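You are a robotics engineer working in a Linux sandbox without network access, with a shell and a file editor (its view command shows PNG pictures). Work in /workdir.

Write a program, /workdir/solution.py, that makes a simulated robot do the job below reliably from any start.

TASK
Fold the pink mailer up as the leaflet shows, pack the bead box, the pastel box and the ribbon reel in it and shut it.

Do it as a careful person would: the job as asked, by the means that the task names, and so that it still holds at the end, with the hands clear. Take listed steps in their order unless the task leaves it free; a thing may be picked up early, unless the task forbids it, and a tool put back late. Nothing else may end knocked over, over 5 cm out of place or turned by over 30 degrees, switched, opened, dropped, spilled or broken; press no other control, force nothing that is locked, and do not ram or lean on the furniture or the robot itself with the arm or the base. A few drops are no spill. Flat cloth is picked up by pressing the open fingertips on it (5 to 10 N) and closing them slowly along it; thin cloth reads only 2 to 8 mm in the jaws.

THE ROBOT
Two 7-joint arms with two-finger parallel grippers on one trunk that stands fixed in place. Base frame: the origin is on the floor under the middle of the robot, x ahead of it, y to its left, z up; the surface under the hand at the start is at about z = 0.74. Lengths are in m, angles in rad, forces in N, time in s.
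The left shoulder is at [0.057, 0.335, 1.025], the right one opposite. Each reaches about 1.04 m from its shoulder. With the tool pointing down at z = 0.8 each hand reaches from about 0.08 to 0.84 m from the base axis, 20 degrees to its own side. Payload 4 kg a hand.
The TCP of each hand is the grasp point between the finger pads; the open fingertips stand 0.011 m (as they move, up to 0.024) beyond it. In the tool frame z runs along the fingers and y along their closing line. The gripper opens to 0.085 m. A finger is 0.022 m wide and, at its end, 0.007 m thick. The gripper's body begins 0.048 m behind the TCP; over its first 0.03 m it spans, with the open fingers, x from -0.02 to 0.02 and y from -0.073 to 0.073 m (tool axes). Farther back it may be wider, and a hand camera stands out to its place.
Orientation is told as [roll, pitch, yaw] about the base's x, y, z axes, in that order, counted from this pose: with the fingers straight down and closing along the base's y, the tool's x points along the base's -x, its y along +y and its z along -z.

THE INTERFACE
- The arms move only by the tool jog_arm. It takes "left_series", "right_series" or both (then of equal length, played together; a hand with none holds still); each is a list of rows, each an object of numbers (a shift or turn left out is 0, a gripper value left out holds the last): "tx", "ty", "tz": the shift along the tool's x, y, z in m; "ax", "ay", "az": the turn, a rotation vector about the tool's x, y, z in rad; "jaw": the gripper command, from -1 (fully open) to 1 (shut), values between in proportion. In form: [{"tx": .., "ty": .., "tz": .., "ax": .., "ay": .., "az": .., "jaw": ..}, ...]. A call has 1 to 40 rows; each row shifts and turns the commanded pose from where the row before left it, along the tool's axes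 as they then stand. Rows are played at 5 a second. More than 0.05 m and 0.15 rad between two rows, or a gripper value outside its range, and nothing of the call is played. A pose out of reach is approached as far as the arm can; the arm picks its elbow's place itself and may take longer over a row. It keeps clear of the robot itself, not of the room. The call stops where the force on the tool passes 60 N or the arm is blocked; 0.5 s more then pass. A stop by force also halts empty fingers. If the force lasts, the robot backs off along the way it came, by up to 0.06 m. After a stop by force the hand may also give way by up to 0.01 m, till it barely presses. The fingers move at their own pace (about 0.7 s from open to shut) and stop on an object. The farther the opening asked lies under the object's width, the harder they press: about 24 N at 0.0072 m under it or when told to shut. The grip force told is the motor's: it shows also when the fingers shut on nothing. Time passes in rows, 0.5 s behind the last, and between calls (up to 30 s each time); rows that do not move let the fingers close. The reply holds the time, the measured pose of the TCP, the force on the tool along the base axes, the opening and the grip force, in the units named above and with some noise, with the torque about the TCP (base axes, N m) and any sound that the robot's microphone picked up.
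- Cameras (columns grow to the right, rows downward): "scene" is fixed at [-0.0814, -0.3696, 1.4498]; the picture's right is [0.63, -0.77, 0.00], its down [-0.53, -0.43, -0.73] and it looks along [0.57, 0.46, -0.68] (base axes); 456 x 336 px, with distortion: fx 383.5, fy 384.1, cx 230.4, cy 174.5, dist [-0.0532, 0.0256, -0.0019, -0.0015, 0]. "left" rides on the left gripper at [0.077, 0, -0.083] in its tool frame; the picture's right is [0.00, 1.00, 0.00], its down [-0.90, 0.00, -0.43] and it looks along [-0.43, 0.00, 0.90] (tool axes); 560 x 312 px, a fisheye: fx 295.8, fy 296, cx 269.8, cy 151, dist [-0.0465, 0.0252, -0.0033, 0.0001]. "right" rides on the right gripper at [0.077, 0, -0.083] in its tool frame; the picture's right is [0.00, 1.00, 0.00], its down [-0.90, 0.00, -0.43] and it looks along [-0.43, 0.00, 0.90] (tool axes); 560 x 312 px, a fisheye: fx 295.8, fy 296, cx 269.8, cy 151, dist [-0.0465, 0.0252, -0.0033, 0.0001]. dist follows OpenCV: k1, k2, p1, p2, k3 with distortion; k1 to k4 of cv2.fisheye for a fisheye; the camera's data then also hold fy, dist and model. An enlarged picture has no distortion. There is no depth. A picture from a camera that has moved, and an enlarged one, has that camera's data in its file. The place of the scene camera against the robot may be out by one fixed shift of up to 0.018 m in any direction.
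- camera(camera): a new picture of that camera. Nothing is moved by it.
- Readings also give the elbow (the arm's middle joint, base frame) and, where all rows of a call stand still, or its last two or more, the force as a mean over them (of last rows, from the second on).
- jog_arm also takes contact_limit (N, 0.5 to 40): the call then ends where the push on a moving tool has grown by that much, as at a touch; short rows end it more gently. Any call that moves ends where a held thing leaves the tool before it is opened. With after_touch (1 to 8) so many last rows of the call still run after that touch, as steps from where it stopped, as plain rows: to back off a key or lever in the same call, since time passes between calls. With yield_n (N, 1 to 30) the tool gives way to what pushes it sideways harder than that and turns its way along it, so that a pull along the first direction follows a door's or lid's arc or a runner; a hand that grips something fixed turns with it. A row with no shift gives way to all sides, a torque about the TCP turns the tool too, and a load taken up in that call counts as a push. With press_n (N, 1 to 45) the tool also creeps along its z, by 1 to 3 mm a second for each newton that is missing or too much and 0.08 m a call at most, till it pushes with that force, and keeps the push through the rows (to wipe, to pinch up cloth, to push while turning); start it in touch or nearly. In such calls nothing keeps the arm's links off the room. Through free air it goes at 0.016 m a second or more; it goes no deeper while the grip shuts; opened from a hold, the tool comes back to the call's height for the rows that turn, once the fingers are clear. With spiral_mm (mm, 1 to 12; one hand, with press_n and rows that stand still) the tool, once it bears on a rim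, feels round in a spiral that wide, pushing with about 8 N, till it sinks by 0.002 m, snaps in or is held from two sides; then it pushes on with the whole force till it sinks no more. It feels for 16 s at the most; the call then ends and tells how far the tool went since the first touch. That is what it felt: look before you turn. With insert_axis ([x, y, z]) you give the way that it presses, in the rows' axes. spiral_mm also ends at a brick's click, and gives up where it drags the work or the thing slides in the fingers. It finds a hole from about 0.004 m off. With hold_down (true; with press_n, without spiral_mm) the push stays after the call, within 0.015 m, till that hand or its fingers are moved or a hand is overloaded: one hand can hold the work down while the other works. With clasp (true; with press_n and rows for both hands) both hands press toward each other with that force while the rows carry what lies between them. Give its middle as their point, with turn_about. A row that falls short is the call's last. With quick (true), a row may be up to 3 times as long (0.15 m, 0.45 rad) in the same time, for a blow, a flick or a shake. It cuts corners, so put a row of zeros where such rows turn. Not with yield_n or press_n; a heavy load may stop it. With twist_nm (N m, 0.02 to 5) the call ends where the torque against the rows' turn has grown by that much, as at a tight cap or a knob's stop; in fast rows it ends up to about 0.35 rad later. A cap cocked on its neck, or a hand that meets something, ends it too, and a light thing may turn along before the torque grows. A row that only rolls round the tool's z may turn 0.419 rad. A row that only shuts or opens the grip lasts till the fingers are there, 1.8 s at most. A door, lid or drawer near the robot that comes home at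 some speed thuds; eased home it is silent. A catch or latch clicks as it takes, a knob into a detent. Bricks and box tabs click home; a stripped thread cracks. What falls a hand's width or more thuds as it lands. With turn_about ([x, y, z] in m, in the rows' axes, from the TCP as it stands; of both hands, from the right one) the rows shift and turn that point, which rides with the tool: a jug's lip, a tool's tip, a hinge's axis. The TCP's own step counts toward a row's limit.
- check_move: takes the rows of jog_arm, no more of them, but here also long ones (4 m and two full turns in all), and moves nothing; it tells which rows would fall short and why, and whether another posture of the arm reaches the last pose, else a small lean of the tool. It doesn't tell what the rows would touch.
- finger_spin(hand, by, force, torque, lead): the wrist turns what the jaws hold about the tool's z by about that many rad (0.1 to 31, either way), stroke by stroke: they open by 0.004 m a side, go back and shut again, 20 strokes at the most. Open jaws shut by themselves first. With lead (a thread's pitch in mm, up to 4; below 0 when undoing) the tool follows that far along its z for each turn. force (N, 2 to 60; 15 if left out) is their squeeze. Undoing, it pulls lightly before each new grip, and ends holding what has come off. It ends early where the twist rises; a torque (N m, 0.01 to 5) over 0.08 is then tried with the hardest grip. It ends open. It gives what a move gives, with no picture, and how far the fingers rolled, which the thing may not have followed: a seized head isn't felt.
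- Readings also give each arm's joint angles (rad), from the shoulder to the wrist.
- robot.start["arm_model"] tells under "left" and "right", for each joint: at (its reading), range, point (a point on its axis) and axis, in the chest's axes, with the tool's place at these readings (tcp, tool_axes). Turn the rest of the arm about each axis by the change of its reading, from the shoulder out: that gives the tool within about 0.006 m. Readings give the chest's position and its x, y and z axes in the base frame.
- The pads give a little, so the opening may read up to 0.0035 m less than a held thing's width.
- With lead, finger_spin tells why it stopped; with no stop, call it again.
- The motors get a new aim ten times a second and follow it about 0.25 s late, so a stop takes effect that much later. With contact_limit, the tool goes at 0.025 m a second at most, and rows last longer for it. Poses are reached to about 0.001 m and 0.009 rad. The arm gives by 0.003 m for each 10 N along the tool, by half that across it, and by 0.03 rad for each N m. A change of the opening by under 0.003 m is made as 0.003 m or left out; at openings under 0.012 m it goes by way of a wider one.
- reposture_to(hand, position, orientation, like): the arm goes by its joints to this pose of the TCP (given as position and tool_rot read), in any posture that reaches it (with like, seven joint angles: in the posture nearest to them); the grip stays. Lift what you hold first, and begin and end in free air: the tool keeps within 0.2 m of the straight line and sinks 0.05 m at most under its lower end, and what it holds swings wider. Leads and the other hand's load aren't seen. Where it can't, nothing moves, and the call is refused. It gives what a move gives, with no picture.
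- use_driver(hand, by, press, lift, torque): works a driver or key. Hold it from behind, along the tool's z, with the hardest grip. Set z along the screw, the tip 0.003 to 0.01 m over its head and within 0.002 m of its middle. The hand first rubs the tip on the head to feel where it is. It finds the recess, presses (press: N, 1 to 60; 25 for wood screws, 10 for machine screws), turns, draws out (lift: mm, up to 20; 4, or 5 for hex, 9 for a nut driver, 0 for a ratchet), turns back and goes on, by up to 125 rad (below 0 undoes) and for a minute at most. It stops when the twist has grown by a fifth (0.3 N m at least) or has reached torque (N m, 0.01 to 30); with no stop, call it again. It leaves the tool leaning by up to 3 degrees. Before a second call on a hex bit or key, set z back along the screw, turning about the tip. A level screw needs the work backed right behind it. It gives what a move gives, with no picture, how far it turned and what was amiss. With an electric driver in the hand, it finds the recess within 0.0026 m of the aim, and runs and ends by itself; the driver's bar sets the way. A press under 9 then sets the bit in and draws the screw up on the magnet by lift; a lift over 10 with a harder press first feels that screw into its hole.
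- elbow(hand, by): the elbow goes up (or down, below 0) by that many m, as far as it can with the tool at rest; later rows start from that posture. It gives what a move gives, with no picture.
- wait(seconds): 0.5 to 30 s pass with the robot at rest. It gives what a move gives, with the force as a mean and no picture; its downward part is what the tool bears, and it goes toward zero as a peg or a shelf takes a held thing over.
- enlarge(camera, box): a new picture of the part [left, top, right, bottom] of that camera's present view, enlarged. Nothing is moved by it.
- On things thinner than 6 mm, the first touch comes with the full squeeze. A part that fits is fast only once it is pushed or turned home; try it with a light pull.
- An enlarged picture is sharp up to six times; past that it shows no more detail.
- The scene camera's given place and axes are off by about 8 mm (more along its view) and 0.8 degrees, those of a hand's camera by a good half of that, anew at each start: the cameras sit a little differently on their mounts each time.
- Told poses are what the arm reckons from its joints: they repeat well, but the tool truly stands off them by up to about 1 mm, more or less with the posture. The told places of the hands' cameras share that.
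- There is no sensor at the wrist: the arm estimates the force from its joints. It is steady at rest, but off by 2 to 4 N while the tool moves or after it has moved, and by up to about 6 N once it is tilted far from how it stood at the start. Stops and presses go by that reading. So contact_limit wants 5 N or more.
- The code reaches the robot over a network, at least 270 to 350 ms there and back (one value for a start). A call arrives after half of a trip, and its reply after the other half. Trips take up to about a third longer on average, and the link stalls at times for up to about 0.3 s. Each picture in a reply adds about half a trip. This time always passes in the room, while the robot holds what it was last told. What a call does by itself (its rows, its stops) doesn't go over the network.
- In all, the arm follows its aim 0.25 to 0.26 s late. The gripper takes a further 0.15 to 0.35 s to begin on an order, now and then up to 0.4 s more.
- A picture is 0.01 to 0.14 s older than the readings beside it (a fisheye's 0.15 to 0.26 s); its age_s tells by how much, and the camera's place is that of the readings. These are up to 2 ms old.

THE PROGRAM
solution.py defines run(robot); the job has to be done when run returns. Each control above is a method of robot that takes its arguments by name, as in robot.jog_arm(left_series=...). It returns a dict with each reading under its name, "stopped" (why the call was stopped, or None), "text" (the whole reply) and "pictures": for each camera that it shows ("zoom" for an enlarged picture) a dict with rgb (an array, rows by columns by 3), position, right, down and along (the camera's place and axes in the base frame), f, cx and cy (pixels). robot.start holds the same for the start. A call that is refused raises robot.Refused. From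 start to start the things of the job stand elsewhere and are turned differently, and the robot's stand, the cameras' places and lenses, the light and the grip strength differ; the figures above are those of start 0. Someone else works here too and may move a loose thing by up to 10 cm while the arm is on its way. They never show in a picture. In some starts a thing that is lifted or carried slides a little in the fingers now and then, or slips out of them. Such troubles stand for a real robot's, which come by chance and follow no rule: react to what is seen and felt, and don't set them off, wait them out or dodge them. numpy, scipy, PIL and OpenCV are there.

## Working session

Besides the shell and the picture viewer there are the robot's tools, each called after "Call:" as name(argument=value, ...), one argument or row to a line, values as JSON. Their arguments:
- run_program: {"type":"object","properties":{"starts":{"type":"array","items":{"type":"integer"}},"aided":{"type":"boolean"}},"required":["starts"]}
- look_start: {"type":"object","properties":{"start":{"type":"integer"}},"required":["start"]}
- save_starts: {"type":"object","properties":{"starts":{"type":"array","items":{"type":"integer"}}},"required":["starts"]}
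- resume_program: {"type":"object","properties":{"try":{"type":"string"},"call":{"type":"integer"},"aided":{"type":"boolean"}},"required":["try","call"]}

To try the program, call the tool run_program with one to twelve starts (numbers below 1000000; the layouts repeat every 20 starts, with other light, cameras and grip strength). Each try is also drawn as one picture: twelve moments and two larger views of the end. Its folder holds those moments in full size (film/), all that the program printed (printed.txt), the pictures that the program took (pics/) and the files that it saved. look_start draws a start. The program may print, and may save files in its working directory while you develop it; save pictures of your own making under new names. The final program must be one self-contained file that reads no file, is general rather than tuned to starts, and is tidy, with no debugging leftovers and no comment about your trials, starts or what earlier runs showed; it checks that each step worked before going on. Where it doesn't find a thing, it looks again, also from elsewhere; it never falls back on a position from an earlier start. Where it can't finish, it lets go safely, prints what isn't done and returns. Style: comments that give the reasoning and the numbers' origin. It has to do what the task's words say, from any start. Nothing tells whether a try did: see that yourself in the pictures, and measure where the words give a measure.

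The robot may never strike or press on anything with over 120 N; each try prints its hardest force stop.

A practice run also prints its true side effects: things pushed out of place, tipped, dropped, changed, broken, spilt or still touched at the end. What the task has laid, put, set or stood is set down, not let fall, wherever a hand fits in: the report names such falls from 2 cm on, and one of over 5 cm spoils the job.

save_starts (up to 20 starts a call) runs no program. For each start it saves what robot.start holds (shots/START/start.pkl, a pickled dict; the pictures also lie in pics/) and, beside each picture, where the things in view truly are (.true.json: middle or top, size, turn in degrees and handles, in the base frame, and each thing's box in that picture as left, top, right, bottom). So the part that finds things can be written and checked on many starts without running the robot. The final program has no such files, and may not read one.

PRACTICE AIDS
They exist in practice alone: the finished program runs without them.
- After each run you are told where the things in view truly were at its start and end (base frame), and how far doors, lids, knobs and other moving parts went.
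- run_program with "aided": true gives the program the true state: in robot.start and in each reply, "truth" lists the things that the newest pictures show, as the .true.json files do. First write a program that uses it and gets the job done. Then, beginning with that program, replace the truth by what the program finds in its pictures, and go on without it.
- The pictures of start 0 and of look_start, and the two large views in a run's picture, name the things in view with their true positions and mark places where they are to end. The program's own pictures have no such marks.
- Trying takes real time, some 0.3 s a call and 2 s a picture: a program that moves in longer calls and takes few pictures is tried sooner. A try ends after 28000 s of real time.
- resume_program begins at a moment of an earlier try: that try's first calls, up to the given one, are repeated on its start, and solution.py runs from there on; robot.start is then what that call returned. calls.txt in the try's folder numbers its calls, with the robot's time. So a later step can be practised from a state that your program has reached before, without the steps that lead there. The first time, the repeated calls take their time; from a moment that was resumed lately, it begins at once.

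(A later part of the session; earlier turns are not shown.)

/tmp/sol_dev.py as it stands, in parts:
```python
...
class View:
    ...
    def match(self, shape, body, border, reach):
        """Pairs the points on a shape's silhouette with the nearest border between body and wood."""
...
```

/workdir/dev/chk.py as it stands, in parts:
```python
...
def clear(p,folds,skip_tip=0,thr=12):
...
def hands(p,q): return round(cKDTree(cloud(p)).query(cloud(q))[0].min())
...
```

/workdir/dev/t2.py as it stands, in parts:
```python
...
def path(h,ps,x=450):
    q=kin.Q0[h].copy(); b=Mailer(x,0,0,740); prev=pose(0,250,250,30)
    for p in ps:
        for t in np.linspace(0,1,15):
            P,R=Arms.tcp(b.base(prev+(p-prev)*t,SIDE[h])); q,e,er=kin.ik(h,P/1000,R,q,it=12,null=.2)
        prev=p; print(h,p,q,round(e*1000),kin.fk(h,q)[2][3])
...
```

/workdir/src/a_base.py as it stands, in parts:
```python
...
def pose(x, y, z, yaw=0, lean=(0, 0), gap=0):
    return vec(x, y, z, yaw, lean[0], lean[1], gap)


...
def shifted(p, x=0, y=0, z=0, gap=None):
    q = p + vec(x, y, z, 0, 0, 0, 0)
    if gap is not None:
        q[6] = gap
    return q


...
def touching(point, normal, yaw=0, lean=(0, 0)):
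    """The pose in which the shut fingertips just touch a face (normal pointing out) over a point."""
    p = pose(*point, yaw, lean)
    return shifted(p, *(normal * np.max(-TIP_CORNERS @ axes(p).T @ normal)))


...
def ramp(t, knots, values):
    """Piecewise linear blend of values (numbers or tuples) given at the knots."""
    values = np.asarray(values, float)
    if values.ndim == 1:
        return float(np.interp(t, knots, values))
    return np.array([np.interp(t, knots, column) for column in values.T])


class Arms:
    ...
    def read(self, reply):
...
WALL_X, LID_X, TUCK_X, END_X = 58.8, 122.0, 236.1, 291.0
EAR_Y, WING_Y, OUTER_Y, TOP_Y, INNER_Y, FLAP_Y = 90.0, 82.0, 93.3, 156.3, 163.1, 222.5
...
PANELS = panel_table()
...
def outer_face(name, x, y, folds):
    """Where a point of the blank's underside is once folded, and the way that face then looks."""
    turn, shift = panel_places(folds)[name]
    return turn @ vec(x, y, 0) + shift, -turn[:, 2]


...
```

```bash
cd /workdir; grep -v vacated runs/045_start229/notes.txt | cut -c1-230 | sed 's/  */ /g'
```

```text
#12 survey share 0.93 fitting 1930 table 739.9 t=20.4 fL 1,-1,0 fR -1,0,0 | M 453,80,0 y117 t0 | 
#12 plan [363. 0.] [450. 0.] [] t=20.4 fL 1,-1,0 fR -1,0,0 | M 453,80,0 y117 t0 | 
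#14 look [452.7 80.5 117.1] misfit 0.009 t=None fL -0,0,2 fR -0,-0,0 | M 453,80,0 y117 t0 | || 
#18 ribbon reel at [ 504.9 -206.6] yaw 0 t=None fL -1,-1,-1 fR -0,1,-0 | M 453,80,0 y117 t0 | || true [ 504. -208. 749.] -17.0
#21 gripped 49.7 t=40.6 fL -2,-1,-1 fR -1,-0,1 | M 453,80,0 y117 t0 | 
#24 set down 1.8 t=45.8 fL -0,-1,-1 fR -1,0,-0 | M 453,80,0 y117 t0 | 
#29 look [452.9 80.7 117. ] misfit 0.007 t=None fL -0,-0,1 fR 2,-1,0 | M 453,80,0 y117 t0 | || 
#37 look [402. 0.6 90.3] misfit 0.006 t=None fL 0,-2,0 fR -0,0,1 | M 402,-1,1 y90 t0 | || 
#46 look [366.4 1.1 0.9] misfit 0.019 t=None fL 0,-2,0 fR 0,1,-0 | M 365,1,0 y1 t0 | || 
#49 bead box at [ 273.5 -220.8] yaw 44 t=None fL -1,-1,-0 fR -0,0,1 | M 365,1,0 y1 t0 | || true [ 272. -222. 749.] 44.0
#52 gripped 55.9 t=124.0 fL -1,-0,-1 fR -0,-0,0 | M 365,1,0 y1 t0 | 
#55 set down 1.5 t=130.1 fL -1,-1,0 fR -0,-0,1 | M 365,1,0 y1 t0 | 
#60 look [365.8 1.3 0.9] misfit 0.015 t=None fL -1,-1,-1 fR 0,-0,0 | M 365,1,0 y1 t0 | || 
#66 bite 8.0 braced 14.8 t=151.0 fL -14,0,6 fR -1,-4,27 | M 368,1,0 y1 t0 | 
#67 lift braced 14.4 t=154.0 fL -14,1,2 fR 2,-2,28 | M 370,2,0 y1 t0 | FW34
#70 lift braced 5.6 t=159.0 fL -5,0,-4 fR 2,-2,28 | M 371,2,1 y1 t0 | FW44
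#77 look [372. 2.7 0.7] misfit 0.019 t=None fL -1,-0,-0 fR 1,1,1 | M 371,2,1 y1 t0 | FW82 || F83
#81 lifted t=195.5 fL 0,-2,-1 fR -1,-0,1 | M 370,-6,109 y1 t30 | FW73
#83 lowered t=199.7 fL -1,-0,-2 fR 1,1,-0 | M 371,2,11 y1 t10 | BW3 FW100
#89 100 t=213.5 fL 2,-2,-0 fR -2,-4,21 | M 372,0,0 y0 t0 | BW93 FW82 LID10
#103 short 0.0 t=239.8 fL 1,-1,12 fR -1,-2,20 | M 371,0,0 y0 t0 | BW151 FW82 LBE-38 RBE-38
#108 look [372.1 1.1 0.2] misfit 0.015 t=None fL 0,0,-0 fR -0,-0,0 | M 371,0,1 y0 t0 | BW89 FW82 LBE-16 RBE-16 || F84 B90 LBE-18 RBE-18
#114 look [451.7 -1. -0.2] misfit 0.014 t=None fL -0,1,0 fR -1,1,1 | M 451,-1,0 y0 t0 | BW83 FW82 LBE-16 RBE-16 || F84 B83 LBE-18 RBE-18
#122 ears t=294.1 fL -0,-1,-1 fR -1,1,1 | M 453,-2,1 y0 t0 | BW80 LBE80 LFE84 RBE-16
#127 look [453.5 -1.4 -0.3] misfit 0.009 t=None fL -0,-2,-2 fR -1,-0,-0 | M 453,-1,0 y0 t0 | BW80 FW82 LBE80 LFE84 RBE-16 || F84 B80 LFE81 LBE85 RBE-18
#129 look [454.9 -2.9 -0.3] misfit 0.006 t=None fL -1,-1,0 fR 0,0,-0 | M 453,-1,0 y0 t0 | BW80 FW82 LBE80 LFE84 RBE-16 || F83 B81 LFE81 LBE87 RBE-18
#137 ears t=338.4 fL -0,-1,0 fR 0,0,-0 | M 456,-1,1 y0 t0 | BW80 LBE80 LFE84 RBE80 RFE84
#142 look [457.3 -2.1 -0.4] misfit 0.005 t=None fL -1,-0,0 fR 0,-0,1 | M 456,-1,0 y0 t0 | BW80 FW82 LBE80 LFE84 RBE80 RFE84 || F84 B80 LFE83 LBE88 RFE81 RBE88
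#147 upright t=369.7 fL -0,-2,-0 fR 0,2,-1 | M 458,-2,1 y0 t0 | BW88 LBE80 LFE84 RBE80 RFE84
#151 under t=376.1 fL -1,-1,2 fR -0,0,-1 | M 458,-1,1 y0 t0 | BW85 LBE80 LFE84 RBE80 RFE84 RIW8 ROW17 RWT9
#154 95 t=386.4 fL -2,1,3 fR -0,3,2 | M 457,-2,1 y0 t0 | BW83 LBE80 LFE84 RIW21 RWT74
#163 shut gap 9.1 t=400.0 fL -2,-2,5 fR 1,1,-5 | M 458,-3,3 y-1 t1 | BW86 LBE80 LFE84 RIW110 RWT70
#167 eased t=409.1 fL -1,-2,-0 fR -1,0,1 | M 457,-2,1 y0 t0 | BW88 LBE80 LFE84 RIW98 RWT81
#168 pressed t=411.1 fL -0,-2,-1 fR -1,0,3 | M 457,-2,1 y0 t0 | BW88 LBE80 LFE84
#172 look [459.6 -2.6 -0.6] misfit 0.005 t=None fL -2,-0,-1 fR -1,-0,0 | M 457,-2,0 y-1 t0 | BW88 LBE80 LFE84 || LFE82 LBE89
#174 look [458.6 -1.5 -0.4] misfit 0.017 t=None fL -0,-1,0 fR 0,1,1 | M 457,-2,0 y-1 t0 | BW88 LBE80 LFE84 || LFE82 LBE91
#180 under t=437.6 fL 0,0,-1 fR 0,-1,1 | M 459,-3,4 y-1 t3 | BW88 LBE80 LFE84 LIW7 LOW16 LWT8
#183 95 t=447.4 fL -0,-0,3 fR -1,-0,-0 | M 458,-2,1 y0 t0 | BW88 LIW12 LWT82
#192 shut gap 9.6 t=460.9 fL -0,-2,-6 fR 1,2,5 | M 460,0,5 y0 t2 | BW88 LIW107 LWT74
#196 eased t=470.1 fL -0,-2,-0 fR 1,1,2 | M 459,-2,3 y0 t1 | BW88 LIW96 LWT83
#197 pressed t=472.2 fL -0,0,2 fR 1,-1,1 | M 458,-2,1 y0 t0 | BW88 LIW96 LWT83
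#201 look [460.5 -1.2 -0.4] misfit 0.018 t=None fL -1,-0,0 fR -2,0,-0 | M 458,-2,0 y0 t0 | BW89 LIW96 LWT83 || 
#204 bead box at [ 337.8 -280.4] yaw 74 t=None fL -1,-0,-0 fR 1,1,-0 | M 458,-2,0 y0 t0 | BW89 LIW96 LWT83 || true [ 336. -281. 749.] 74.0
#207 gripped 42.1 t=494.9 fL -1,0,0 fR 1,1,0 | M 458,-2,0 y0 t0 | BW89 LIW96 LWT83
#234 set down 1.3 t=523.7 fL 1,-1,1 fR 1,1,2 | M 458,-2,0 y0 t0 | BW89 LIW96 LWT83
#238 look [460.2 -1.5 -0.3] misfit 0.017 t=None fL -1,-1,-1 fR 0,1,-0 | M 458,-2,0 y0 t0 | BW89 LIW96 LWT83 || 
#241 ribbon reel at [ 555.8 -207.1] yaw 0 t=None fL -1,-1,0 fR -0,1,0 | M 458,-2,0 y0 t0 | BW89 LIW96 LWT83 || true [ 556. -208. 749.] -17.0
#244 gripped 40.3 t=544.0 fL -1,-1,-1 fR 1,2,-0 | M 458,-2,0 y0 t0 | BW89 LIW96 LWT83
#244 trouble: the ribbon reel is not square between the fingers t=544.0 fL -1,-1,-1 fR 1,2,-0 | M 458,-2,0 y0 t0 | BW89 LIW96 LWT83
#249 look [460.8 -1.4 -0.5] misfit 0.006 t=None fL 0,-0,-1 fR 0,0,-1 | M 458,-2,0 y0 t0 | BW89 LIW96 LWT83 || 
#252 ribbon reel at [ 470. -215.] yaw 0 t=None fL -1,-0,-1 fR 0,1,1 | M 458,-2,0 y0 t0 | BW89 LIW96 LWT83 || true [ 469. -216. 749.] -16.0
#255 gripped 49.7 t=570.7 fL -1,-0,-0 fR 0,0,0 | M 458,-2,0 y0 t0 | BW89 LIW96 LWT83
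#280 set down 1.0 t=595.4 fL -1,-0,0 fR 1,0,0 | M 458,-2,0 y0 t0 | BW89 LIW96 LWT83
#285 look [460.8 -1.2 -0.2] misfit 0.008 t=None fL -1,0,0 fR -1,1,2 | M 458,-2,0 y0 t0 | BW89 LIW96 LWT83 || 
#287 look [462.2 -2.8 -0.3] misfit 0.000 t=None fL -2,0,-1 fR -0,2,-0 | M 458,-2,0 y0 t0 | BW89 LIW96 LWT83 || 
#290 pastel box at [591.6 285. ] yaw 34 t=None fL -1,-0,0 fR -0,1,0 | M 458,-2,0 y0 t0 | BW89 LIW96 LWT83 || true [590. 286. 748.] 124.0
#293 gripped 69.9 t=617.6 fL -1,-1,-0 fR -1,0,1 | M 458,-2,0 y0 t0 | BW89 LIW96 LWT83
#322 set down 2.3 t=646.2 fL 0,-1,0 fR 0,1,0 | M 459,-2,0 y0 t0 | BW89 LIW96 LWT83
#326 look [462.4 -3.1 -0.3] misfit 0.002 t=None fL -1,1,-1 fR -0,0,0 | M 459,-2,0 y0 t0 | BW89 LIW96 LWT83 || 
#328 look [461.3 -1.2 -0.5] misfit 0.001 t=None fL -0,-1,-0 fR 0,1,-1 | M 459,-2,0 y0 t0 | BW89 LIW96 LWT83 || 
#332 tuck gripped 3.1 t=673.6 fL 1,-3,0 fR 1,2,-0 | M 461,-2,1 y0 t0 | BW90 LIW96 LWT83
#338 wing in t=703.0 fL -4,1,-0 fR 2,-1,1 | M 462,-3,1 y-1 t0 | BW90 LIW96 LLW163 LWT83 LID-4 TF55
#342 look [465.1 -0.9 -0.5] misfit 0.000 t=None fL 0,-1,-1 fR 0,0,1 | M 461,-2,0 y0 t0 | BW89 LIW96 LLW96 LWT83 TF55 || T51 LW98
#344 look [465.4 -2.3 -0.5] misfit 0.003 t=None fL -1,-1,-1 fR -0,1,0 | M 461,-2,0 y0 t0 | BW89 LIW96 LLW96 LWT83 TF55 || T51 LW100
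#349 wing in t=740.1 fL 2,1,-1 fR -0,-1,1 | M 466,2,1 y0 t0 | BW89 LIW96 LLW96 LWT84 LID-4 RLW160 TF55
#353 look [469.3 -0.5 -0.8] misfit 0.003 t=None fL 0,0,0 fR 0,0,0 | M 465,0,0 y-1 t0 | BW89 LIW96 LLW95 LWT84 TF55 || T51 LW98 RW97
#359 look [454.7 0.1 0.2] misfit 0.003 t=None fL -1,-0,-1 fR -0,1,-1 | M 450,1,0 y0 t0 | BW89 LIW96 LWT84 TF55 || T51 LW89 RW97
#363 lid 36 caught True t=779.2 fL -4,-0,16 fR 2,1,0 | M 445,-2,0 y-3 t0 | BW91 LID30 TF55
#373 wing in t=813.6 fL -3,1,-1 fR 2,-4,1 | M 457,-25,1 y-1 t0 | BW90 LLW130 LID6 TF55
#382 wing in t=846.3 fL -2,8,16 fR 2,-16,12 | M 457,-17,1 y-9 t1 | BW83 FW83 LIW100 LLW103 LWT79 LID46 RWT79 TF53
#387 look [445.9 -28.2 -11.8] misfit 0.007 t=None fL 0,-0,-0 fR 0,0,-0 | M 443,-28,0 y-12 t0 | BW89 LIW100 LLW96 LWT79 LID21 RIW100 RWT79 TF49 || LID18 T52 LW91 RW90
#389 trouble: the left hand has lost its hold t=866.5 fL -2,-1,-0 fR -1,1,-0 | M 490,-45,0 y-28 t0 | BW89 LIW100 LLW96 LWT79 LID21 RIW100 RWT79 TF61
#394 look [492.9 -46.6 -28.6] misfit 0.013 t=None fL -1,-0,-1 fR -0,0,1 | M 490,-45,0 y-28 t0 | BW90 LIW100 LLW96 LWT79 LID25 RIW100 RWT79 TF61 || LID22 T58 LW85 RW90
#396 look [493.2 -46.4 -28.6] misfit 0.003 t=None fL -0,-1,-1 fR -0,1,-0 | M 490,-45,0 y-28 t0 | BW90 LIW100 LLW96 LWT79 LID25 RIW100 RWT79 TF61 || LID23 T57 LW85 RW90
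#400 lid 36 caught False t=895.4 fL -2,1,16 fR 2,1,1 | M 490,-45,0 y-28 t0 | BW91 LLW97 LID50 RIW100 RWT79 TF61
#405 trouble: a pose is out of reach t=907.0 fL 2,-0,-2 fR -2,0,1 | M 490,-45,0 y-29 t0 | BW91 LLW96 LID27 RIW100 RWT79 TF60
#411 look [492.8 -46.9 -28.8] misfit 0.004 t=None fL -1,-1,0 fR -0,1,1 | M 490,-45,0 y-29 t0 | BW91 LLW96 LID27 RIW100 RWT79 TF60 || LID25 T56 LW88 RW93
#415 lid 36 caught False t=935.8 fL -1,-0,15 fR 1,0,2 | M 490,-45,0 y-29 t0 | BW91 LLW98 LID50 RIW100 RWT79 TF60
#420 trouble: a pose is out of reach t=946.6 fL 3,-1,-1 fR -1,2,-0 | M 490,-45,0 y-29 t0 | BW91 LLW96 LID27 RIW100 RWT79 TF60
#426 look [493.2 -46.9 -28.7] misfit 0.004 t=None fL -1,-1,-1 fR -0,0,-0 | M 490,-45,0 y-29 t0 | BW91 LLW96 LID27 RIW100 RWT79 TF60 || LID25 T57 LW91 RW94
#430 lid 36 caught False t=974.2 fL -1,1,16 fR 2,0,1 | M 490,-45,0 y-29 t0 | BW91 LLW98 LID50 RIW100 RWT79 TF60
#435 trouble: a pose is out of reach t=985.2 fL 2,-0,-2 fR -1,2,-0 | M 490,-45,0 y-29 t0 | BW91 LLW96 LID28 RIW100 RWT79 TF60
#441 look [494.1 -46.7 -28.9] misfit 0.003 t=None fL -0,-1,-0 fR 0,0,-1 | M 490,-45,0 y-29 t0 | BW91 LLW96 LID28 RIW100 RWT79 TF60 || LID25 T56 LW92 RW95
#445 lid 36 caught False t=1012.2 fL -1,-1,16 fR 1,1,-0 | M 490,-45,0 y-29 t0 | BW91 LLW96 LID49 RIW100 RWT79 TF60
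#450 trouble: a pose is out of reach t=1022.9 fL 2,-2,-2 fR -0,0,-0 | M 490,-45,0 y-29 t0 | BW91 LLW96 LID28 RIW100 RWT79 TF60
#456 look [494. -47. -28.9] misfit 0.005 t=None fL -1,-0,-0 fR 1,1,-0 | M 490,-45,0 y-29 t0 | BW91 LLW96 LID28 RIW100 RWT79 TF60 || LID25 T56 LW92 RW97
#456 giving up: there is no getting on with the lid t=None fL -1,-0,-0 fR 1,1,-0 | M 490,-45,0 y-29 t0 | BW91 LLW96 LID28 RIW100 RWT79 TF60
```

View /workdir/runs/045_start229/film.png

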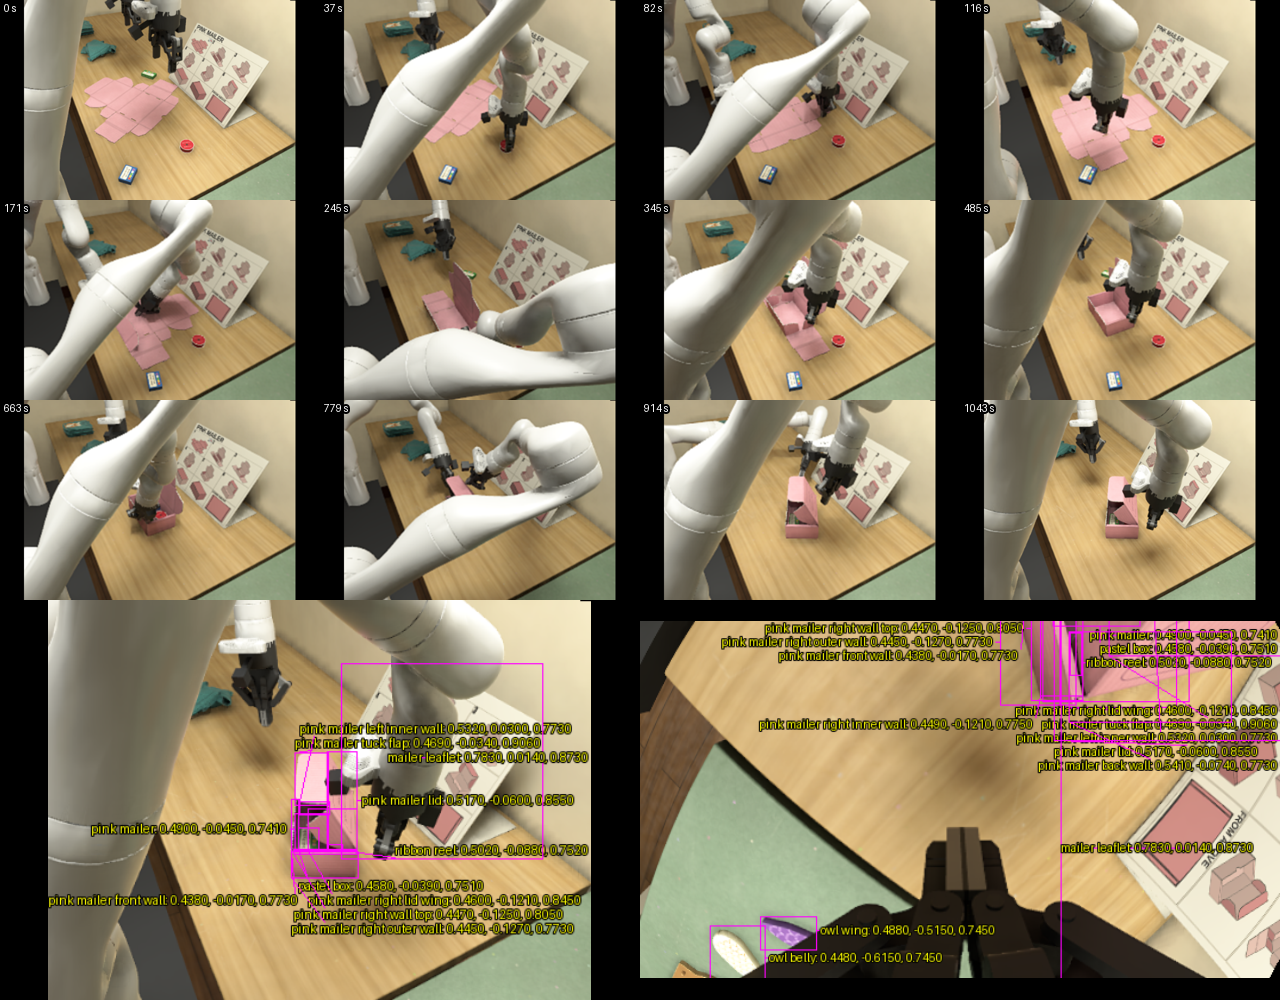

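```bash
cd /workdir; cat dev/lg.py | head -20; python3 - <<'EOF'
import re
L=open('/workdir/runs/045_start229/log.txt').read().split('\n')
for l in L:
    m=re.match(r'(\d+) t=',l)
    if m and 343<=int(m.group(1))<=390:
        l=re.sub(r' q \[[^\]]*\]','',l); l=re.sub(r'\s+',' ',l); l=re.sub(r'off \[([^\]]*)\]',lambda k:'off['+' '.join(k.group(1).split()[:3])+']',l); l=re.sub(r'(\d)\.\d',r'\1',l).replace('. ',' ').replace('[ ','[')
        print(l[:260])
EOF
```

```text
import sys,re
run,hand,a,b=sys.argv[1],sys.argv[2],int(sys.argv[3]),int(sys.argv[4])
L=open(f'/workdir/runs/{run}/log.txt').read().split('\n')
for i,l in enumerate(L):
    m=re.match(r'(\d+) t=',l)
    if m and a<=int(m.group(1))<=b:
        parts=l.split(' | ')
        p=parts[0] if hand=='L' else parts[1]
        p=re.sub(r' q \[.*','',p); p=re.sub(r'^\d+ t=\S+ ','',p)
        print(m.group(1),re.sub(r'\s+',' ',p),'|',' '.join(parts[2:]),'|',L[i+1].strip()[:70])
343 t=716 L aim [475 24 1069 0 0 0 0 ] off[-0 0 0] f [-0 -0 -0] | R aim [435 -215 909 -45 0 -10 0 ] off[0 0 -0.] f [-0 1 0] | M 461,-2,0 y0 t0 | BW89 LIW96 LLW96 LWT83 TF55
344 t=None L aim [475 24 1070 0 -0 -0 0 ] off[-0 0 0] f [-0 -0 -0] q 0 | R aim [435 -215 909 -45 0 -9 0 ] off[0 0 -0.] f [-0 1 0] q 0 | M 461,-2,0 y0 t0 | BW89 LIW96 LLW96 LWT83 TF55
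345 t=723 L aim [406 28 781 89 0 25 45 ] off[-0 0 0] f [-0 -1 -0] | R aim [435 -215 909 -45 0 -9 0 ] off[0 0 -0.] f [-0 1 0] | M 464,-1,0 y-1 t0 | BW89 LIW96 LLW96 LWT83 TF55
346 t=724 L aim [406 28 781 89 0 25 0 ] off[-0 -0 0] f [-0 -1 -0] | R aim [435 -215 909 -45 0 -9 0 ] off[0 0 -0.] f [-0 1 0] | M 465,0,1 y-1 t0 | BW89 LIW96 LLW96 LWT84 TF55
347 t=728 L aim [406 28 781 89 0 25 0 ] off[-0 -0 0] f [-0 -0 0] | R aim [558 -103 844 -10 17 -62 0 ] off[-0 -0 0] f [0 0 0] | M 465,1,1 y-1 t0 | BW89 LIW96 LLW96 LWT84 TF55
348 t=733 L aim [406 28 781 89 0 25 0 ] off[1 -0 1] f [1 1 -1] | R aim [510 -50 844 -10 -24 -55 0 ] off[-1 -0 0] f [-0 -1 0] | M 467,2,1 y1 t0 | BW89 LIW96 LLW96 LWT84 LID-3 RLW158 TF55
349 t=740 L aim [406 28 781 89 0 25 0 ] off[0 -0 1.] f [1 0 -0] | R aim [510 -50 844 -10 -24 -55 0 ] off[-0 -1 0] f [-0 -1 0] | M 466,2,1 y0 t0 | BW89 LIW96 LLW96 LWT84 LID-4 RLW160 TF55
350 t=742 L aim [406 28 781 89 0 25 0 ] off[-0 -0 0] f [1 -1 0] | R aim [489 -159 864 -10 -12 -60 0 ] off[-0 -0 -0] f [0 1 0] | M 465,0,1 y-1 t0 | BW89 LIW96 LLW95 LWT84 LID-4 TF55
351 t=744 L aim [387 28 866 89 0 25 40 ] off[-0 0 0] f [0 -0 -0] | R aim [489 -159 864 -10 -12 -60 0 ] off[-0 -0 -0.] f [0 0 -0] | M 465,0,0 y-1 t0 | BW89 LIW96 LLW95 LWT84 LID-4 TF55
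352 t=749 L aim [475 22 1069 0 0 0 0 ] off[-0 0 0.] f [0 0 0] | R aim [435 -217 909 -45 -0 -10 0 ] off[0 -0 -0] f [0 0 0] | M 465,0,0 y-1 t0 | BW89 LIW96 LLW95 LWT84 TF55
353 t=None L aim [475 22 1069 -0 0 0 0 ] off[-0 0 0.] f [0 0 0] q 0 | R aim [435 -217 909 -45 -0 -9 0 ] off[0 -0 -0] f [0 0 0] q 0 | M 465,0,0 y-1 t0 | BW89 LIW96 LLW95 LWT84 TF55
354 t=756 L aim [411 30 781 89 0 25 45 ] off[-0 -0 0] f [-0 -1 0] | R aim [435 -217 909 -45 -0 -9 0 ] off[0 0 -0] f [-0 0 -0] | M 465,0,0 y-1 t0 | BW89 LIW96 LWT84 TF55
355 t=758 L aim [411 30 781 89 0 25 0 ] off[0 0 -0.] f [-0 -1 -0] | R aim [435 -217 909 -45 -0 -9 0 ] off[0 0 -0] f [-0 0 -0] | M 470,1,1 y-1 t0 | BW89 LIW96 LWT84 TF55
356 t=759 L aim [391 30 781 90 0 25 0 ] off[0 0 0] f [0 -0 -0] | R aim [435 -217 909 -45 -0 -9 0 ] off[0 0 -0] f [-0 0 0 ] | M 450,1,1 y0 t0 | BW89 LIW96 LWT84 TF55
357 t=761 L aim [372 30 866 90 0 25 40 ] off[0 -0 -0] f [0 -1 -1] | R aim [435 -217 909 -45 -0 -9 0 ] off[0 0 -0] f [0 1 0] | M 450,1,0 y0 t0 | BW89 LIW96 LWT84 TF55
358 t=765 L aim [460 25 1069 0 0 0 0 ] off[-0 0 -0] f [-0 -0 -0] | R aim [420 -215 909 -45 0 -10 0 ] off[0 0 0] f [-0 0 -0] | M 450,1,0 y0 t0 | BW89 LIW96 LWT84 TF55
359 t=None L aim [459 25 1069 0 -0 -0 0 ] off[-0 0 -0.] f [-0 -0 -0] q 0 | R aim [420 -214 910 -45 -0 -9 0 ] off[0 0 0] f [-0 0 -0] q 0 | M 450,1,0 y0 t0 | BW89 LIW96 LWT84 TF55
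360 t=771 L aim [421 82 818 0 -0 38 0 ] off[0 -0 0] f [0 -1 1 ] | R aim [544 40 889 -9 30 -47 0 ] off[-0 1 -0] f [0 1 0 ] | M 450,1,0 y0 t0 | BW89 LIW96 LWT84 TF55
361 t=773 L aim [421 82 793 0 -0 38 0 ] off[-0 -0 16.] f [-0 -0 0] | R aim [544 40 889 -9 30 -48 0 ] off[-0 0 -0] f [0 0 -0] | M 450,1,0 y0 t0 | BW89 LIW96 LWT84 TF55
362 t=774 L aim [421 82 809 0 -0 38 0 ] off[0 -1 -1] f [-2 0 16] | R aim [544 40 889 -9 30 -48 0 ] off[-0 0 -0] f [0 0 -0] | M 450,1,0 y0 t0 | BW89 LWT85 TF55
363 t=779 L aim [421 81 807 0 -0 38 0 ] off[-0 -0 -0] f [-3 -0 16] | R aim [446 40 863 -9 15 -35 0 ] off[21 -0 19] f [1 1 0 ] | M 445,-2,0 y-3 t0 | BW91 LID30 TF55
364 t=783 L aim [421 81 807 0 -0 38 0 ] off[-0 -0 -0] f [-3 -0 15] | R aim [485 -229 939 -9 10 -40 0 ] off[2 0 2] f [-2 1 -0] | M 445,-2,0 y-3 t0 | BW91 LID12 TF55
365 t=784 L aim [421 81 807 0 -0 38 0 ] off[-0 -0 -0] f [-3 0 16] | R aim [485 -229 939 -9 10 -40 0 ] off[0 0 -0] f [-0 0 0] | M 445,-2,0 y-3 t0 | BW91 LID12 TF55
366 t=785 L aim [421 81 867 0 -0 38 0 ] off[0 1 -7] f [-0 -0 -1] | R aim [485 -229 939 -9 10 -39 0 ] off[0 0 -0] f [-0 0 1 ] | M 445,-2,0 y-3 t0 | BW91 LID12 TF55
367 t=786 L aim [421 81 867 0 -0 38 0 ] off[-0 -0 1] f [-0 -0 -1] | R aim [485 -229 939 -9 10 -39 0 ] off[0 0 0.] f [-0 0 1] | M 445,-2,0 y-3 t0 | BW91 LID12 TF55
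368 t=790 L aim [424 215 909 45 0 10 0 ] off[-0 -0 -0] f [0 -1 -1] | R aim [424 -214 909 -45 0 -10 0 ] off[-0 0 0] f [0 1 0] | M 445,-2,0 y-3 t0 | BW91 LID12 TF55
369 t=796 L aim [424 215 909 45 -0 10 0 ] off[-0 -0 -0] f [-1 -0 0] | R aim [396 -30 781 -89 0 -25 45 ] off[-0 -0 0] f [0 1 -0] | M 471,-13,0 y10 t0 | BW91 LID12 TF55
370 t=798 L aim [424 215 909 45 -0 10 0 ] off[-0 -0 -0] f [-1 -0 0] | R aim [396 -30 781 -89 0 -25 0 ] off[0 0 0] f [-0 -0 2 ] | M 456,-22,0 y0 t0 | BW90 LID12 TF55
371 t=802 L aim [548 100 844 10 17 62 0 ] off[0 -0 0] f [1 -1 -2] | R aim [396 -30 781 -89 0 -25 0 ] off[0 0 0] f [0 0 0] | M 455,-22,1 y0 t0 | BW90 LID12 TF55
372 t=806 L aim [499 47 844 10 -24 55 0 ] off[-0 1 0] f [-3 0 0] | R aim [396 -30 781 -89 0 -25 0 ] off[2 -1 0] f [3 -3 0] | M 457,-26,1 y-1 t0 | BW90 LLW130 LID6 TF55
373 t=813 L aim [499 47 844 10 -24 55 0 ] off[-0 1 0] f [-2 0 -0] | R aim [396 -30 781 -89 0 -25 0 ] off[1 -1 0] f [2 -3 1 ] | M 457,-25,1 y-1 t0 | BW90 LLW130 LID6 TF55
374 t=816 L aim [480 156 864 10 -11 60 0 ] off[0 -1 -0] f [-0 -1 -1] | R aim [396 -30 781 -89 0 -25 0 ] off[0 0 0] f [-0 0 0] | M 455,-22,1 y0 t0 | BW90 LLW96 LID6 TF55
375 t=819 L aim [480 156 864 10 -11 60 0 ] off[0 -0 -0] f [0 -1 -1 ] | R aim [377 -30 866 -89 0 -25 40 ] off[0 0 0] f [-0 1 0] | M 455,-22,0 y0 t0 | BW90 LLW96 LID9 TF53
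376 t=822 L aim [424 215 909 45 0 10 0 ] off[-0 -0 -0] f [-0 -1 -1] | R aim [424 -214 909 -45 0 -10 0 ] off[-0 0 -1] f [-0 1 1] | M 455,-22,0 y0 t0 | BW90 LLW96 LID9 TF53
377 t=828 L aim [395 29 781 90 -0 25 45 ] off[1 -1 4] f [-1 -1 12 ] | R aim [424 -214 909 -45 0 -10 0 ] off[-0 0 -0] f [0 0 0] | M 472,-22,0 y-9 t0 | BW90 FW85 LLW100 LID40 TF53
378 t=829 L aim [395 29 781 90 -0 25 45 ] off[1 -0 1] f [-1 -2 14] | R aim [424 -214 909 -45 0 -10 0 ] off[-0 0 -0] f [0 1 0] | M 472,-22,0 y-9 t0 | BW84 FW84 LLW99 LID43 TF53
379 t=831 L aim [395 29 781 90 -0 25 0 ] off[7 -0 3] f [3 -0 16] | R aim [424 -214 909 -45 0 -10 0 ] off[-0 0 -0] f [0 1 0] | M 457,-24,1 y-12 t1 | BW83 FW83 LIW97 LLW99 LWT82 LID46 TF53
380 t=835 L aim [395 29 781 90 -0 25 0 ] off[5 -1 3] f [2 -0 15] | R aim [549 -99 844 -9 18 -61 0 ] off[0 0 -0] f [-0 0 0] | M 456,-25,1 y-11 t1 | BW83 FW83 LIW99 LLW100 LWT80 LID46 TF53
381 t=839 L aim [395 29 781 90 -0 25 0 ] off[4 4 3] f [-1 7 16 ] | R aim [500 -47 844 -9 -23 -56 0 ] off[1 -11 3] f [0 -18 13] | M 457,-17,1 y-9 t1 | BW83 FW83 LIW100 LLW102 LWT79 LID46 RWT79 TF53
382 t=846 L aim [395 29 781 90 -0 25 0 ] off[4 4 3] f [-1 8 16] | R aim [500 -47 844 -9 -23 -56 0 ] off[3 -10 3] f [2 -16 12 ] | M 457,-17,1 y-9 t1 | BW83 FW83 LIW100 LLW103 LWT79 LID46 RWT79 TF53
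383 t=849 L aim [395 29 781 90 -0 25 0 ] off[-1 -3 5] f [-6 -1 20] | R aim [481 -156 864 -9 -11 -60 0 ] off[0 -0 0] f [1 1 -0] | M 450,-25,2 y-9 t1 | BW83 FW83 LIW100 LLW103 LWT79 LID46 RWT79 TF53
384 t=851 L aim [376 29 866 90 -0 25 40 ] off[0 1 -5] f [-0 -1 -1] | R aim [481 -156 864 -9 -11 -60 0 ] off[0 -0 0] f [1 1 0 ] | M 443,-24,0 y-12 t0 | BW83 LIW100 LLW96 LWT79 LID20 RIW100 RWT79 TF50
385 t=852 L aim [376 29 866 90 -0 25 40 ] off[-0 -0 0] f [-0 -0 0] | R aim [481 -156 864 -9 -11 -60 0 ] off[0 -0 0] f [1 0 -0] | M 442,-27,0 y-12 t0 | BW83 LIW100 LLW96 LWT79 LID19 RIW100 RWT79 TF49
386 t=856 L aim [464 25 1069 0 0 0 0 ] off[0 -0 -1.] f [0 -0 -0] | R aim [424 -214 909 -45 0 -10 0 ] off[-0 -0 -0] f [0 0 -0] | M 443,-28,0 y-12 t0 | BW89 LIW100 LLW96 LWT79 LID21 RIW100 RWT79 TF49
387 t=None L aim [465 24 1069 -0 0 -0 0 ] off[0 -0 -0] f [0 -0 -0] q 0 | R aim [424 -215 909 -45 0 -10 0 ] off[-0 -0 -0] f [0 0 -0] q 0 | M 443,-28,0 y-12 t0 | BW89 LIW100 LLW96 LWT79 LID21 RIW100 RWT79 TF49
388 t=864 L aim [394 13 781 78 5 24 45 ] off[0 -0 0] f [-2 0 -0] | R aim [424 -215 909 -45 0 -10 0 ] off[-0 0 -0] f [-1 0 -0] | M 490,-45,0 y-28 t0 | BW89 LIW100 LLW96 LWT79 LID21 RIW100 RWT79 TF61
389 t=866 L aim [394 13 781 78 5 24 0 ] off[0 0 -0] f [-1 -0 -0] | R aim [424 -215 909 -45 0 -10 0 ] off[-0 0 -0] f [-1 0 -0] | M 490,-45,0 y-28 t0 | BW89 LIW100 LLW96 LWT79 LID21 RIW100 RWT79 TF61
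390 t=869 L aim [394 13 781 78 5 24 0 ] off[0 0 -0] f [-1 -0 -0] | R aim [424 -227 1018 -45 0 -10 0 ] off[-0 -0 -0] f [-0 0 -0] | M 490,-45,0 y-28 t0 | BW89 LIW100 LLW96 LWT79 LID25 RIW100 RWT79 TF61
```

```bash
cd /workdir; grep -v vacated runs/045_start267/notes.txt | cut -c1-200 | sed 's/  */ /g' | sed -n 1,42p; echo; grep -v vacated runs/045_start211/notes.txt | cut -c1-200 | sed 's/  */ /g' | sed -n 1,26p
```

```text
#12 survey share 0.91 fitting 1770 table 739.1 t=20.7 fL 2,-1,2 fR 1,-1,0 | M 489,45,0 y-10 t0 | 
#12 plan [515. 10.] [515. 10.] ['pastel box'] t=20.7 fL 2,-1,2 fR 1,-1,0 | M 489,45,0 y-10 t0 | 
#14 look [489.8 45.8 -9.9] misfit 0.003 t=None fL 1,-1,-1 fR 0,-1,-1 | M 489,45,0 y-10 t0 | || 
#17 pastel box at [670.2 199.1] yaw 115 t=None fL 1,-1,-2 fR 1,2,0 | M 489,45,0 y-10 t0 | || true [672. 197. 748.] -154.0
#20 gripped 39.9 t=38.6 fL 1,-0,1 fR 2,2,0 | M 489,45,0 y-10 t0 | 
#23 set down 1.0 t=43.4 fL 1,-1,1 fR 2,2,0 | M 489,45,0 y-10 t0 | 
#28 look [490. 45.4 -10. ] misfit 0.003 t=None fL 0,-1,1 fR -0,-1,-1 | M 489,45,0 y-10 t0 | || 
#36 look [514.7 11.3 -0.7] misfit 0.012 t=None fL 0,-2,0 fR -1,-1,-2 | M 514,10,0 y-1 t0 | || 
#42 bite 11.7 braced 13.1 t=85.4 fL -12,1,6 fR 2,-3,26 | M 519,11,0 y0 t0 | 
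#43 lift braced 13.6 t=88.4 fL -13,2,3 fR 5,-1,27 | M 522,11,0 y0 t0 | FW30
#46 lift braced 5.2 t=93.5 fL -4,-2,-0 fR 4,-2,28 | M 522,11,0 y0 t0 | FW43
#53 look [522.1 12.7 -0.7] misfit 0.015 t=None fL -0,-1,0 fR -1,-1,-0 | M 522,11,1 y0 t0 | FW82 || F82
#56 ribbon reel at [ 592.6 -239.4] yaw 0 t=None fL 0,-0,0 fR 2,-0,-0 | M 522,11,1 y0 t0 | FW82 || true [ 592. -240. 749.] 47.0
#59 gripped 49.7 t=128.9 fL 1,-0,0 fR -0,-2,2 | M 522,11,1 y0 t0 | FW82
#62 set down 1.6 t=133.1 fL 1,-0,0 fR 0,-1,0 | M 522,11,1 y0 t0 | FW82
#67 look [523.4 12.4 -0.6] misfit 0.011 t=None fL 1,-1,0 fR 0,0,-1 | M 522,11,1 y0 t0 | FW82 || F82
#72 trouble: a pose is out of reach t=155.0 fL 1,-1,0 fR -0,-1,-0 | M 524,11,1 y0 t0 | 
#79 look [526.1 12.1 -0.8] misfit 0.011 t=None fL -0,-0,-0 fR 1,-1,-0 | M 524,11,1 y0 t0 | FW82 || F82
#84 trouble: a pose is out of reach t=184.6 fL 0,-0,-0 fR 1,-2,1 | M 526,10,1 y-1 t0 | 
#91 look [527.6 9.9 -0.8] misfit 0.026 t=None fL 1,-0,1 fR 0,-2,-1 | M 526,10,1 y-1 t0 | FW82 || F82
#96 trouble: a pose is out of reach t=218.8 fL 0,-1,-0 fR 0,-2,0 | M 529,10,1 y-1 t0 | 
#103 look [530.8 11. -1.2] misfit 0.013 t=None fL 2,0,0 fR 2,-1,-1 | M 529,10,1 y-1 t0 | FW82 || F82
#108 trouble: a pose is out of reach t=248.7 fL 0,-2,0 fR 1,-3,-0 | M 531,9,1 y-1 t0 | 
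#115 look [533.4 10.9 -1.6] misfit 0.017 t=None fL 0,-0,-0 fR -0,-1,-1 | M 532,10,1 y-1 t0 | FW82 || F82
#121 look [517.1 10.4 -0.2] misfit 0.014 t=None fL 0,-0,-1 fR -0,-1,0 | M 516,9,1 y0 t0 | FW82 || F82
#125 lifted t=296.1 fL -1,-1,0 fR 2,0,1 | M 515,1,109 y0 t30 | FW73
#127 lowered t=300.1 fL 1,-1,-2 fR -1,-1,0 | M 516,10,12 y0 t10 | BW3 FW100
#133 100 t=314.3 fL 1,-2,-1 fR 2,-4,20 | M 517,8,0 y-1 t0 | BW93 FW82 LID9
#147 short 0.9 t=341.9 fL -0,-0,13 fR -0,-2,20 | M 516,8,0 y-1 t0 | BW154 FW80 LBE-48 RBE-48
#152 look [516.4 8.4 -1.2] misfit 0.009 t=None fL 1,0,-1 fR -1,-1,0 | M 516,7,1 y-1 t0 | BW91 FW79 LBE-21 RBE-21 || F81 B92 LBE-22 RBE-23
#160 ears t=384.6 fL 0,-0,-2 fR 1,1,-0 | M 517,8,1 y-1 t0 | BW82 LBE85 LFE84 RBE-21
#165 look [516.9 7.6 -1.5] misfit 0.012 t=None fL 0,-1,-1 fR -1,-1,-1 | M 517,8,0 y-1 t0 | BW82 FW82 LBE85 LFE84 RBE-21 || F84 B82 LFE87 LBE86 RBE-23
#167 look [517.3 9.8 -1.3] misfit 0.010 t=None fL 0,-0,-0 fR -0,-0,-2 | M 517,8,0 y-1 t0 | BW82 FW82 LBE85 LFE84 RBE-21 || F83 B82 LFE87 LBE88 RBE-22
#175 ears t=431.7 fL 0,-0,0 fR 2,0,1 | M 517,8,1 y-1 t0 | BW82 LBE84 LFE84 RBE82
#180 look [518. 10.1 -1.5] misfit 0.008 t=None fL 0,0,-0 fR 1,-2,-0 | M 517,8,0 y-1 t0 | BW82 FW82 LBE84 LFE84 RBE82 || F83 B82 LFE90 LBE89 RFE82 RBE85
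#185 upright t=463.7 fL 0,-1,-0 fR 3,2,1 | M 518,9,1 y-1 t0 | BW90 LBE84 LFE84 RBE82
#189 under t=470.2 fL -0,2,3 fR 3,1,1 | M 518,10,1 y-1 t0 | BW87 LBE84 LFE84 RBE82 RIW8 ROW17 RWT8
#192 95 t=480.6 fL 0,-1,-0 fR 2,-0,2 | M 518,9,1 y-1 t0 | BW85 LBE84 LFE84 RIW11 RWT84
#201 shut gap 9.1 t=497.9 fL -0,0,4 fR 0,-3,-6 | M 519,9,3 y-1 t2 | BW86 LBE84 LFE84 RIW110 RWT70
#205 eased t=507.4 fL 1,-2,2 fR 2,-1,-0 | M 518,9,1 y-1 t0 | BW86 LBE84 LFE84 RIW101 RWT78
#206 pressed t=509.6 fL 1,-1,1 fR 2,0,-0 | M 518,9,1 y-1 t0 | BW86 LBE84 LFE84
#210 look [517.4 10.6 -1.5] misfit 0.005 t=None fL 1,0,-1 fR 1,0,-1 | M 518,9,0 y-1 t0 | BW88 LBE84 LFE84 || LFE90 LBE91

#12 survey share 0.95 fitting 2002 table 739.5 t=22.2 fL -1,-2,0 fR 2,-1,-0 | M 406,41,0 y8 t0 | 
#12 plan [411. 0.] [450. 0.] [] t=22.2 fL -1,-2,0 fR 2,-1,-0 | M 406,41,0 y8 t0 | 
#14 look [407.5 41.2 7.6] misfit 0.000 t=None fL 0,-1,2 fR 0,-0,0 | M 406,41,0 y8 t0 | || 
#22 look [412.8 -0.1 0.5] misfit 0.000 t=None fL -0,-2,1 fR 2,-1,0 | M 411,0,1 y0 t0 | || 
#28 bite 11.8 braced 12.9 t=61.7 fL -14,-1,7 fR 3,-4,26 | M 416,1,0 y1 t0 | 
#29 lift braced -0.9 t=64.8 fL -0,-1,-0 fR 5,-2,28 | M 421,2,0 y1 t0 | FW7
#32 bite 11.9 braced 17.9 t=69.1 fL -19,-0,7 fR 6,-2,27 | M 421,2,0 y1 t0 | FW7
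#33 lift braced 4.8 t=72.3 fL -6,-1,1 fR 6,-2,27 | M 421,2,0 y0 t0 | FW45
#36 bite 13.0 braced 3.7 t=76.9 fL -5,-0,4 fR 6,-2,27 | M 421,2,0 y0 t0 | FW19
#37 lift braced 3.5 t=79.9 fL -5,-1,-1 fR 6,-2,28 | M 421,2,0 y0 t0 | FW41
#40 bite 13.0 braced 14.7 t=84.4 fL -16,-1,6 fR 6,-2,27 | M 421,2,0 y0 t0 | FW18
#41 lift braced 1.0 t=87.5 fL -2,-1,-2 fR 6,-2,27 | M 421,2,1 y0 t1 | FW48
#44 bite 13.0 braced 2.6 t=92.1 fL -4,-3,2 fR 5,-2,27 | M 421,2,0 y0 t0 | FW21
#45 lift braced 1.9 t=95.2 fL -3,-1,-3 fR 5,-2,28 | M 421,2,1 y0 t0 | FW41
#46 trouble: the front wall's edge slips off the finger t=96.7 fL 1,-1,0 fR 5,-2,27 | M 421,2,0 y0 t0 | FW21
#52 look [424.8 -0.4 0.4] misfit 0.002 t=None fL 0,-1,1 fR 2,-1,-2 | M 424,0,0 y0 t0 | FW21 || F24
#58 lift braced 3.2 t=128.8 fL -3,0,-2 fR -2,-6,27 | M 425,0,1 y1 t1 | FW45
#65 look [427.9 1.3 0.3] misfit 0.000 t=None fL -1,-1,-0 fR -0,-1,-0 | M 426,1,1 y0 t0 | FW81 || F82
#71 look [412.5 0.1 0.1] misfit 0.000 t=None fL -1,-2,1 fR 1,-1,0 | M 411,0,1 y0 t0 | FW81 || F82
#75 lifted t=180.7 fL -2,-4,2 fR 1,-1,-0 | M 410,-10,109 y0 t30 | FW73
#77 lowered t=185.3 fL -1,-3,2 fR 1,-0,2 | M 412,0,11 y0 t10 | BW3 FW100
#83 100 t=199.8 fL -1,-3,2 fR 1,-2,20 | M 413,-1,0 y0 t0 | BW93 FW81 LID10
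#97 short 0.8 t=227.6 fL -2,-1,13 fR -2,-4,20 | M 412,-2,0 y0 t0 | BW152 FW81 LBE-42 RBE-42
#102 look [413.4 -1.9 -0.1] misfit 0.002 t=None fL -0,-1,1 fR 1,-1,-0 | M 412,-2,0 y0 t0 | BW90 FW81 LBE-18 RBE-18 || F82 B91 LBE-17 RBE-19
#108 look [451.1 -0.2 0.1] misfit 0.003 t=None fL -1,-2,0 fR 0,-0,0 | M 450,0,0 y0 t0 | BW86 FW81 LBE-18 RBE-18 || F83 B87 LBE-17 RBE-19
#116 ears t=284.5 fL -0,-1,1 fR 0,0,2 | M 451,0,1 y0 t0 | BW81 LBE82 LFE84 RBE-18
```

```bash
cd /workdir/dev; cat > ld.py <<'EOF'
import sys,glob,types; sys.path.insert(0,'/workdir/dev')
src=''.join(open(f).read() for f in sorted(glob.glob('/workdir/src/[a-y]_*.py')))
S=types.ModuleType('S'); exec(compile(src,'S','exec'),S.__dict__)
EOF
cat > /tmp/t.py <<'EOF'
import sys; sys.path.insert(0,'/workdir/dev')
from ld import S; import chk, numpy as np
from a_base import *
base={n:90 for n in PANELS if n.split()[-1] in('front','back','ear','outer','top','inner')}
def sweep(way,folds):
    w={}
    for a,b in zip(way,way[1:]):
        for t in np.linspace(0,1,8):
            p=a+(b-a)*t
            for k,v in chk.clear(p,folds,thr=30).items():
                if k in('lid','tuck','left wing','right wing','right top','left top') and (k not in w or v[0]<w[k][0]): w[k]=(v[0],v[1],int(p[2]))
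    return w
def push(a):
    point, normal = outer_face("left wing", LID_X + 40, WING_Y + 35, {"back": 90, "left wing": a})
    return touching(point, normal, 10, ramp(a, (0, 45, 90, 165), ((18, 62), (0, 62), (-15, 60), (-24, 56))))
for lid in (0,12,20):
    folds={**base,'tuck':55,'left wing':96,'right wing':96,'lid':lid}
    near=S.PINCH
    print(lid,'old',sweep([S.BEFORE, shifted(near, x=-10, z=90, gap=45), shifted(near, z=45, gap=45), shifted(near, gap=45),near],folds))
    for y,lean,gap in ((-30,-10,30),(-25,-8,30),(-25,-12,30),(-30,-25,30),(-40,-45,30)):
        near=pose(-WALL_X,y,42,-90,(0,lean))
        way=[shifted(S.BEFORE,x=-30), shifted(near, x=-50, z=90, gap=gap), shifted(near, x=-25,z=36, gap=gap),shifted(near, z=34, gap=gap), shifted(near, gap=gap),near]
        print(lid,(y,lean,gap),sweep(way,folds),'hands',min(chk.hands(near,push(a)) for a in range(-15,178,16)))
EOF
python3 /tmp/t.py
```

```text
0 old {'tuck': (11, 86, 119), 'right wing': (-1, 80, 80), 'right top': (26, 47, 42)}
0 (-30, -10, 30) {'right wing': (11, 92, 66), 'tuck': (22, 160, 56)} hands 49
0 (-25, -8, 30) {'right wing': (19, 95, 61), 'tuck': (22, 160, 56)} hands 43
0 (-25, -12, 30) {'right wing': (12, 98, 56), 'tuck': (22, 160, 56)} hands 48
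0 (-30, -25, 30) {'right wing': (-1, 89, 71), 'tuck': (22, 160, 46), 'right top': (26, 47, 42)} hands 76
0 (-40, -45, 30) {'right wing': (6, 77, 76), 'right top': (1, 50, 42)} hands 122
12 old {'tuck': (-1, 71, 132), 'right wing': (-1, 74, 87), 'lid': (24, 86, 87), 'right top': (26, 47, 42)}
12 (-30, -10, 30) {'tuck': (2, 162, 42), 'right wing': (10, 98, 46), 'lid': (28, 89, 76)} hands 49
12 (-25, -8, 30) {'tuck': (2, 160, 42), 'right wing': (18, 105, 42), 'lid': (28, 89, 76)} hands 43
12 (-25, -12, 30) {'tuck': (1, 162, 42), 'right wing': (12, 98, 46), 'lid': (28, 89, 76)} hands 48
12 (-30, -25, 30) {'tuck': (3, 160, 42), 'right wing': (-1, 71, 76), 'lid': (28, 89, 76), 'right top': (26, 47, 42)} hands 76
12 (-40, -45, 30) {'right wing': (-1, 71, 76), 'right top': (1, 50, 42), 'tuck': (25, 108, 66)} hands 122
20 old {'tuck': (-1, 41, 148), 'lid': (9, 86, 87), 'right wing': (-1, 77, 87), 'right top': (26, 47, 42)}
20 (-30, -10, 30) {'tuck': (-1, 86, 101), 'right wing': (9, 92, 42), 'lid': (12, 89, 76)} hands 49
20 (-25, -8, 30) {'tuck': (-1, 86, 101), 'right wing': (18, 91, 46), 'lid': (12, 89, 76)} hands 43
20 (-25, -12, 30) {'tuck': (-1, 83, 101), 'right wing': (11, 98, 42), 'lid': (12, 89, 76)} hands 48
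20 (-30, -25, 30) {'tuck': (-1, 86, 101), 'right wing': (-1, 74, 76), 'lid': (13, 89, 76), 'right top': (26, 47, 42)} hands 76
20 (-40, -45, 30) {'tuck': (7, 108, 46), 'right wing': (-1, 62, 76), 'right top': (1, 50, 42), 'lid': (19, 89, 76)} hands 122
```

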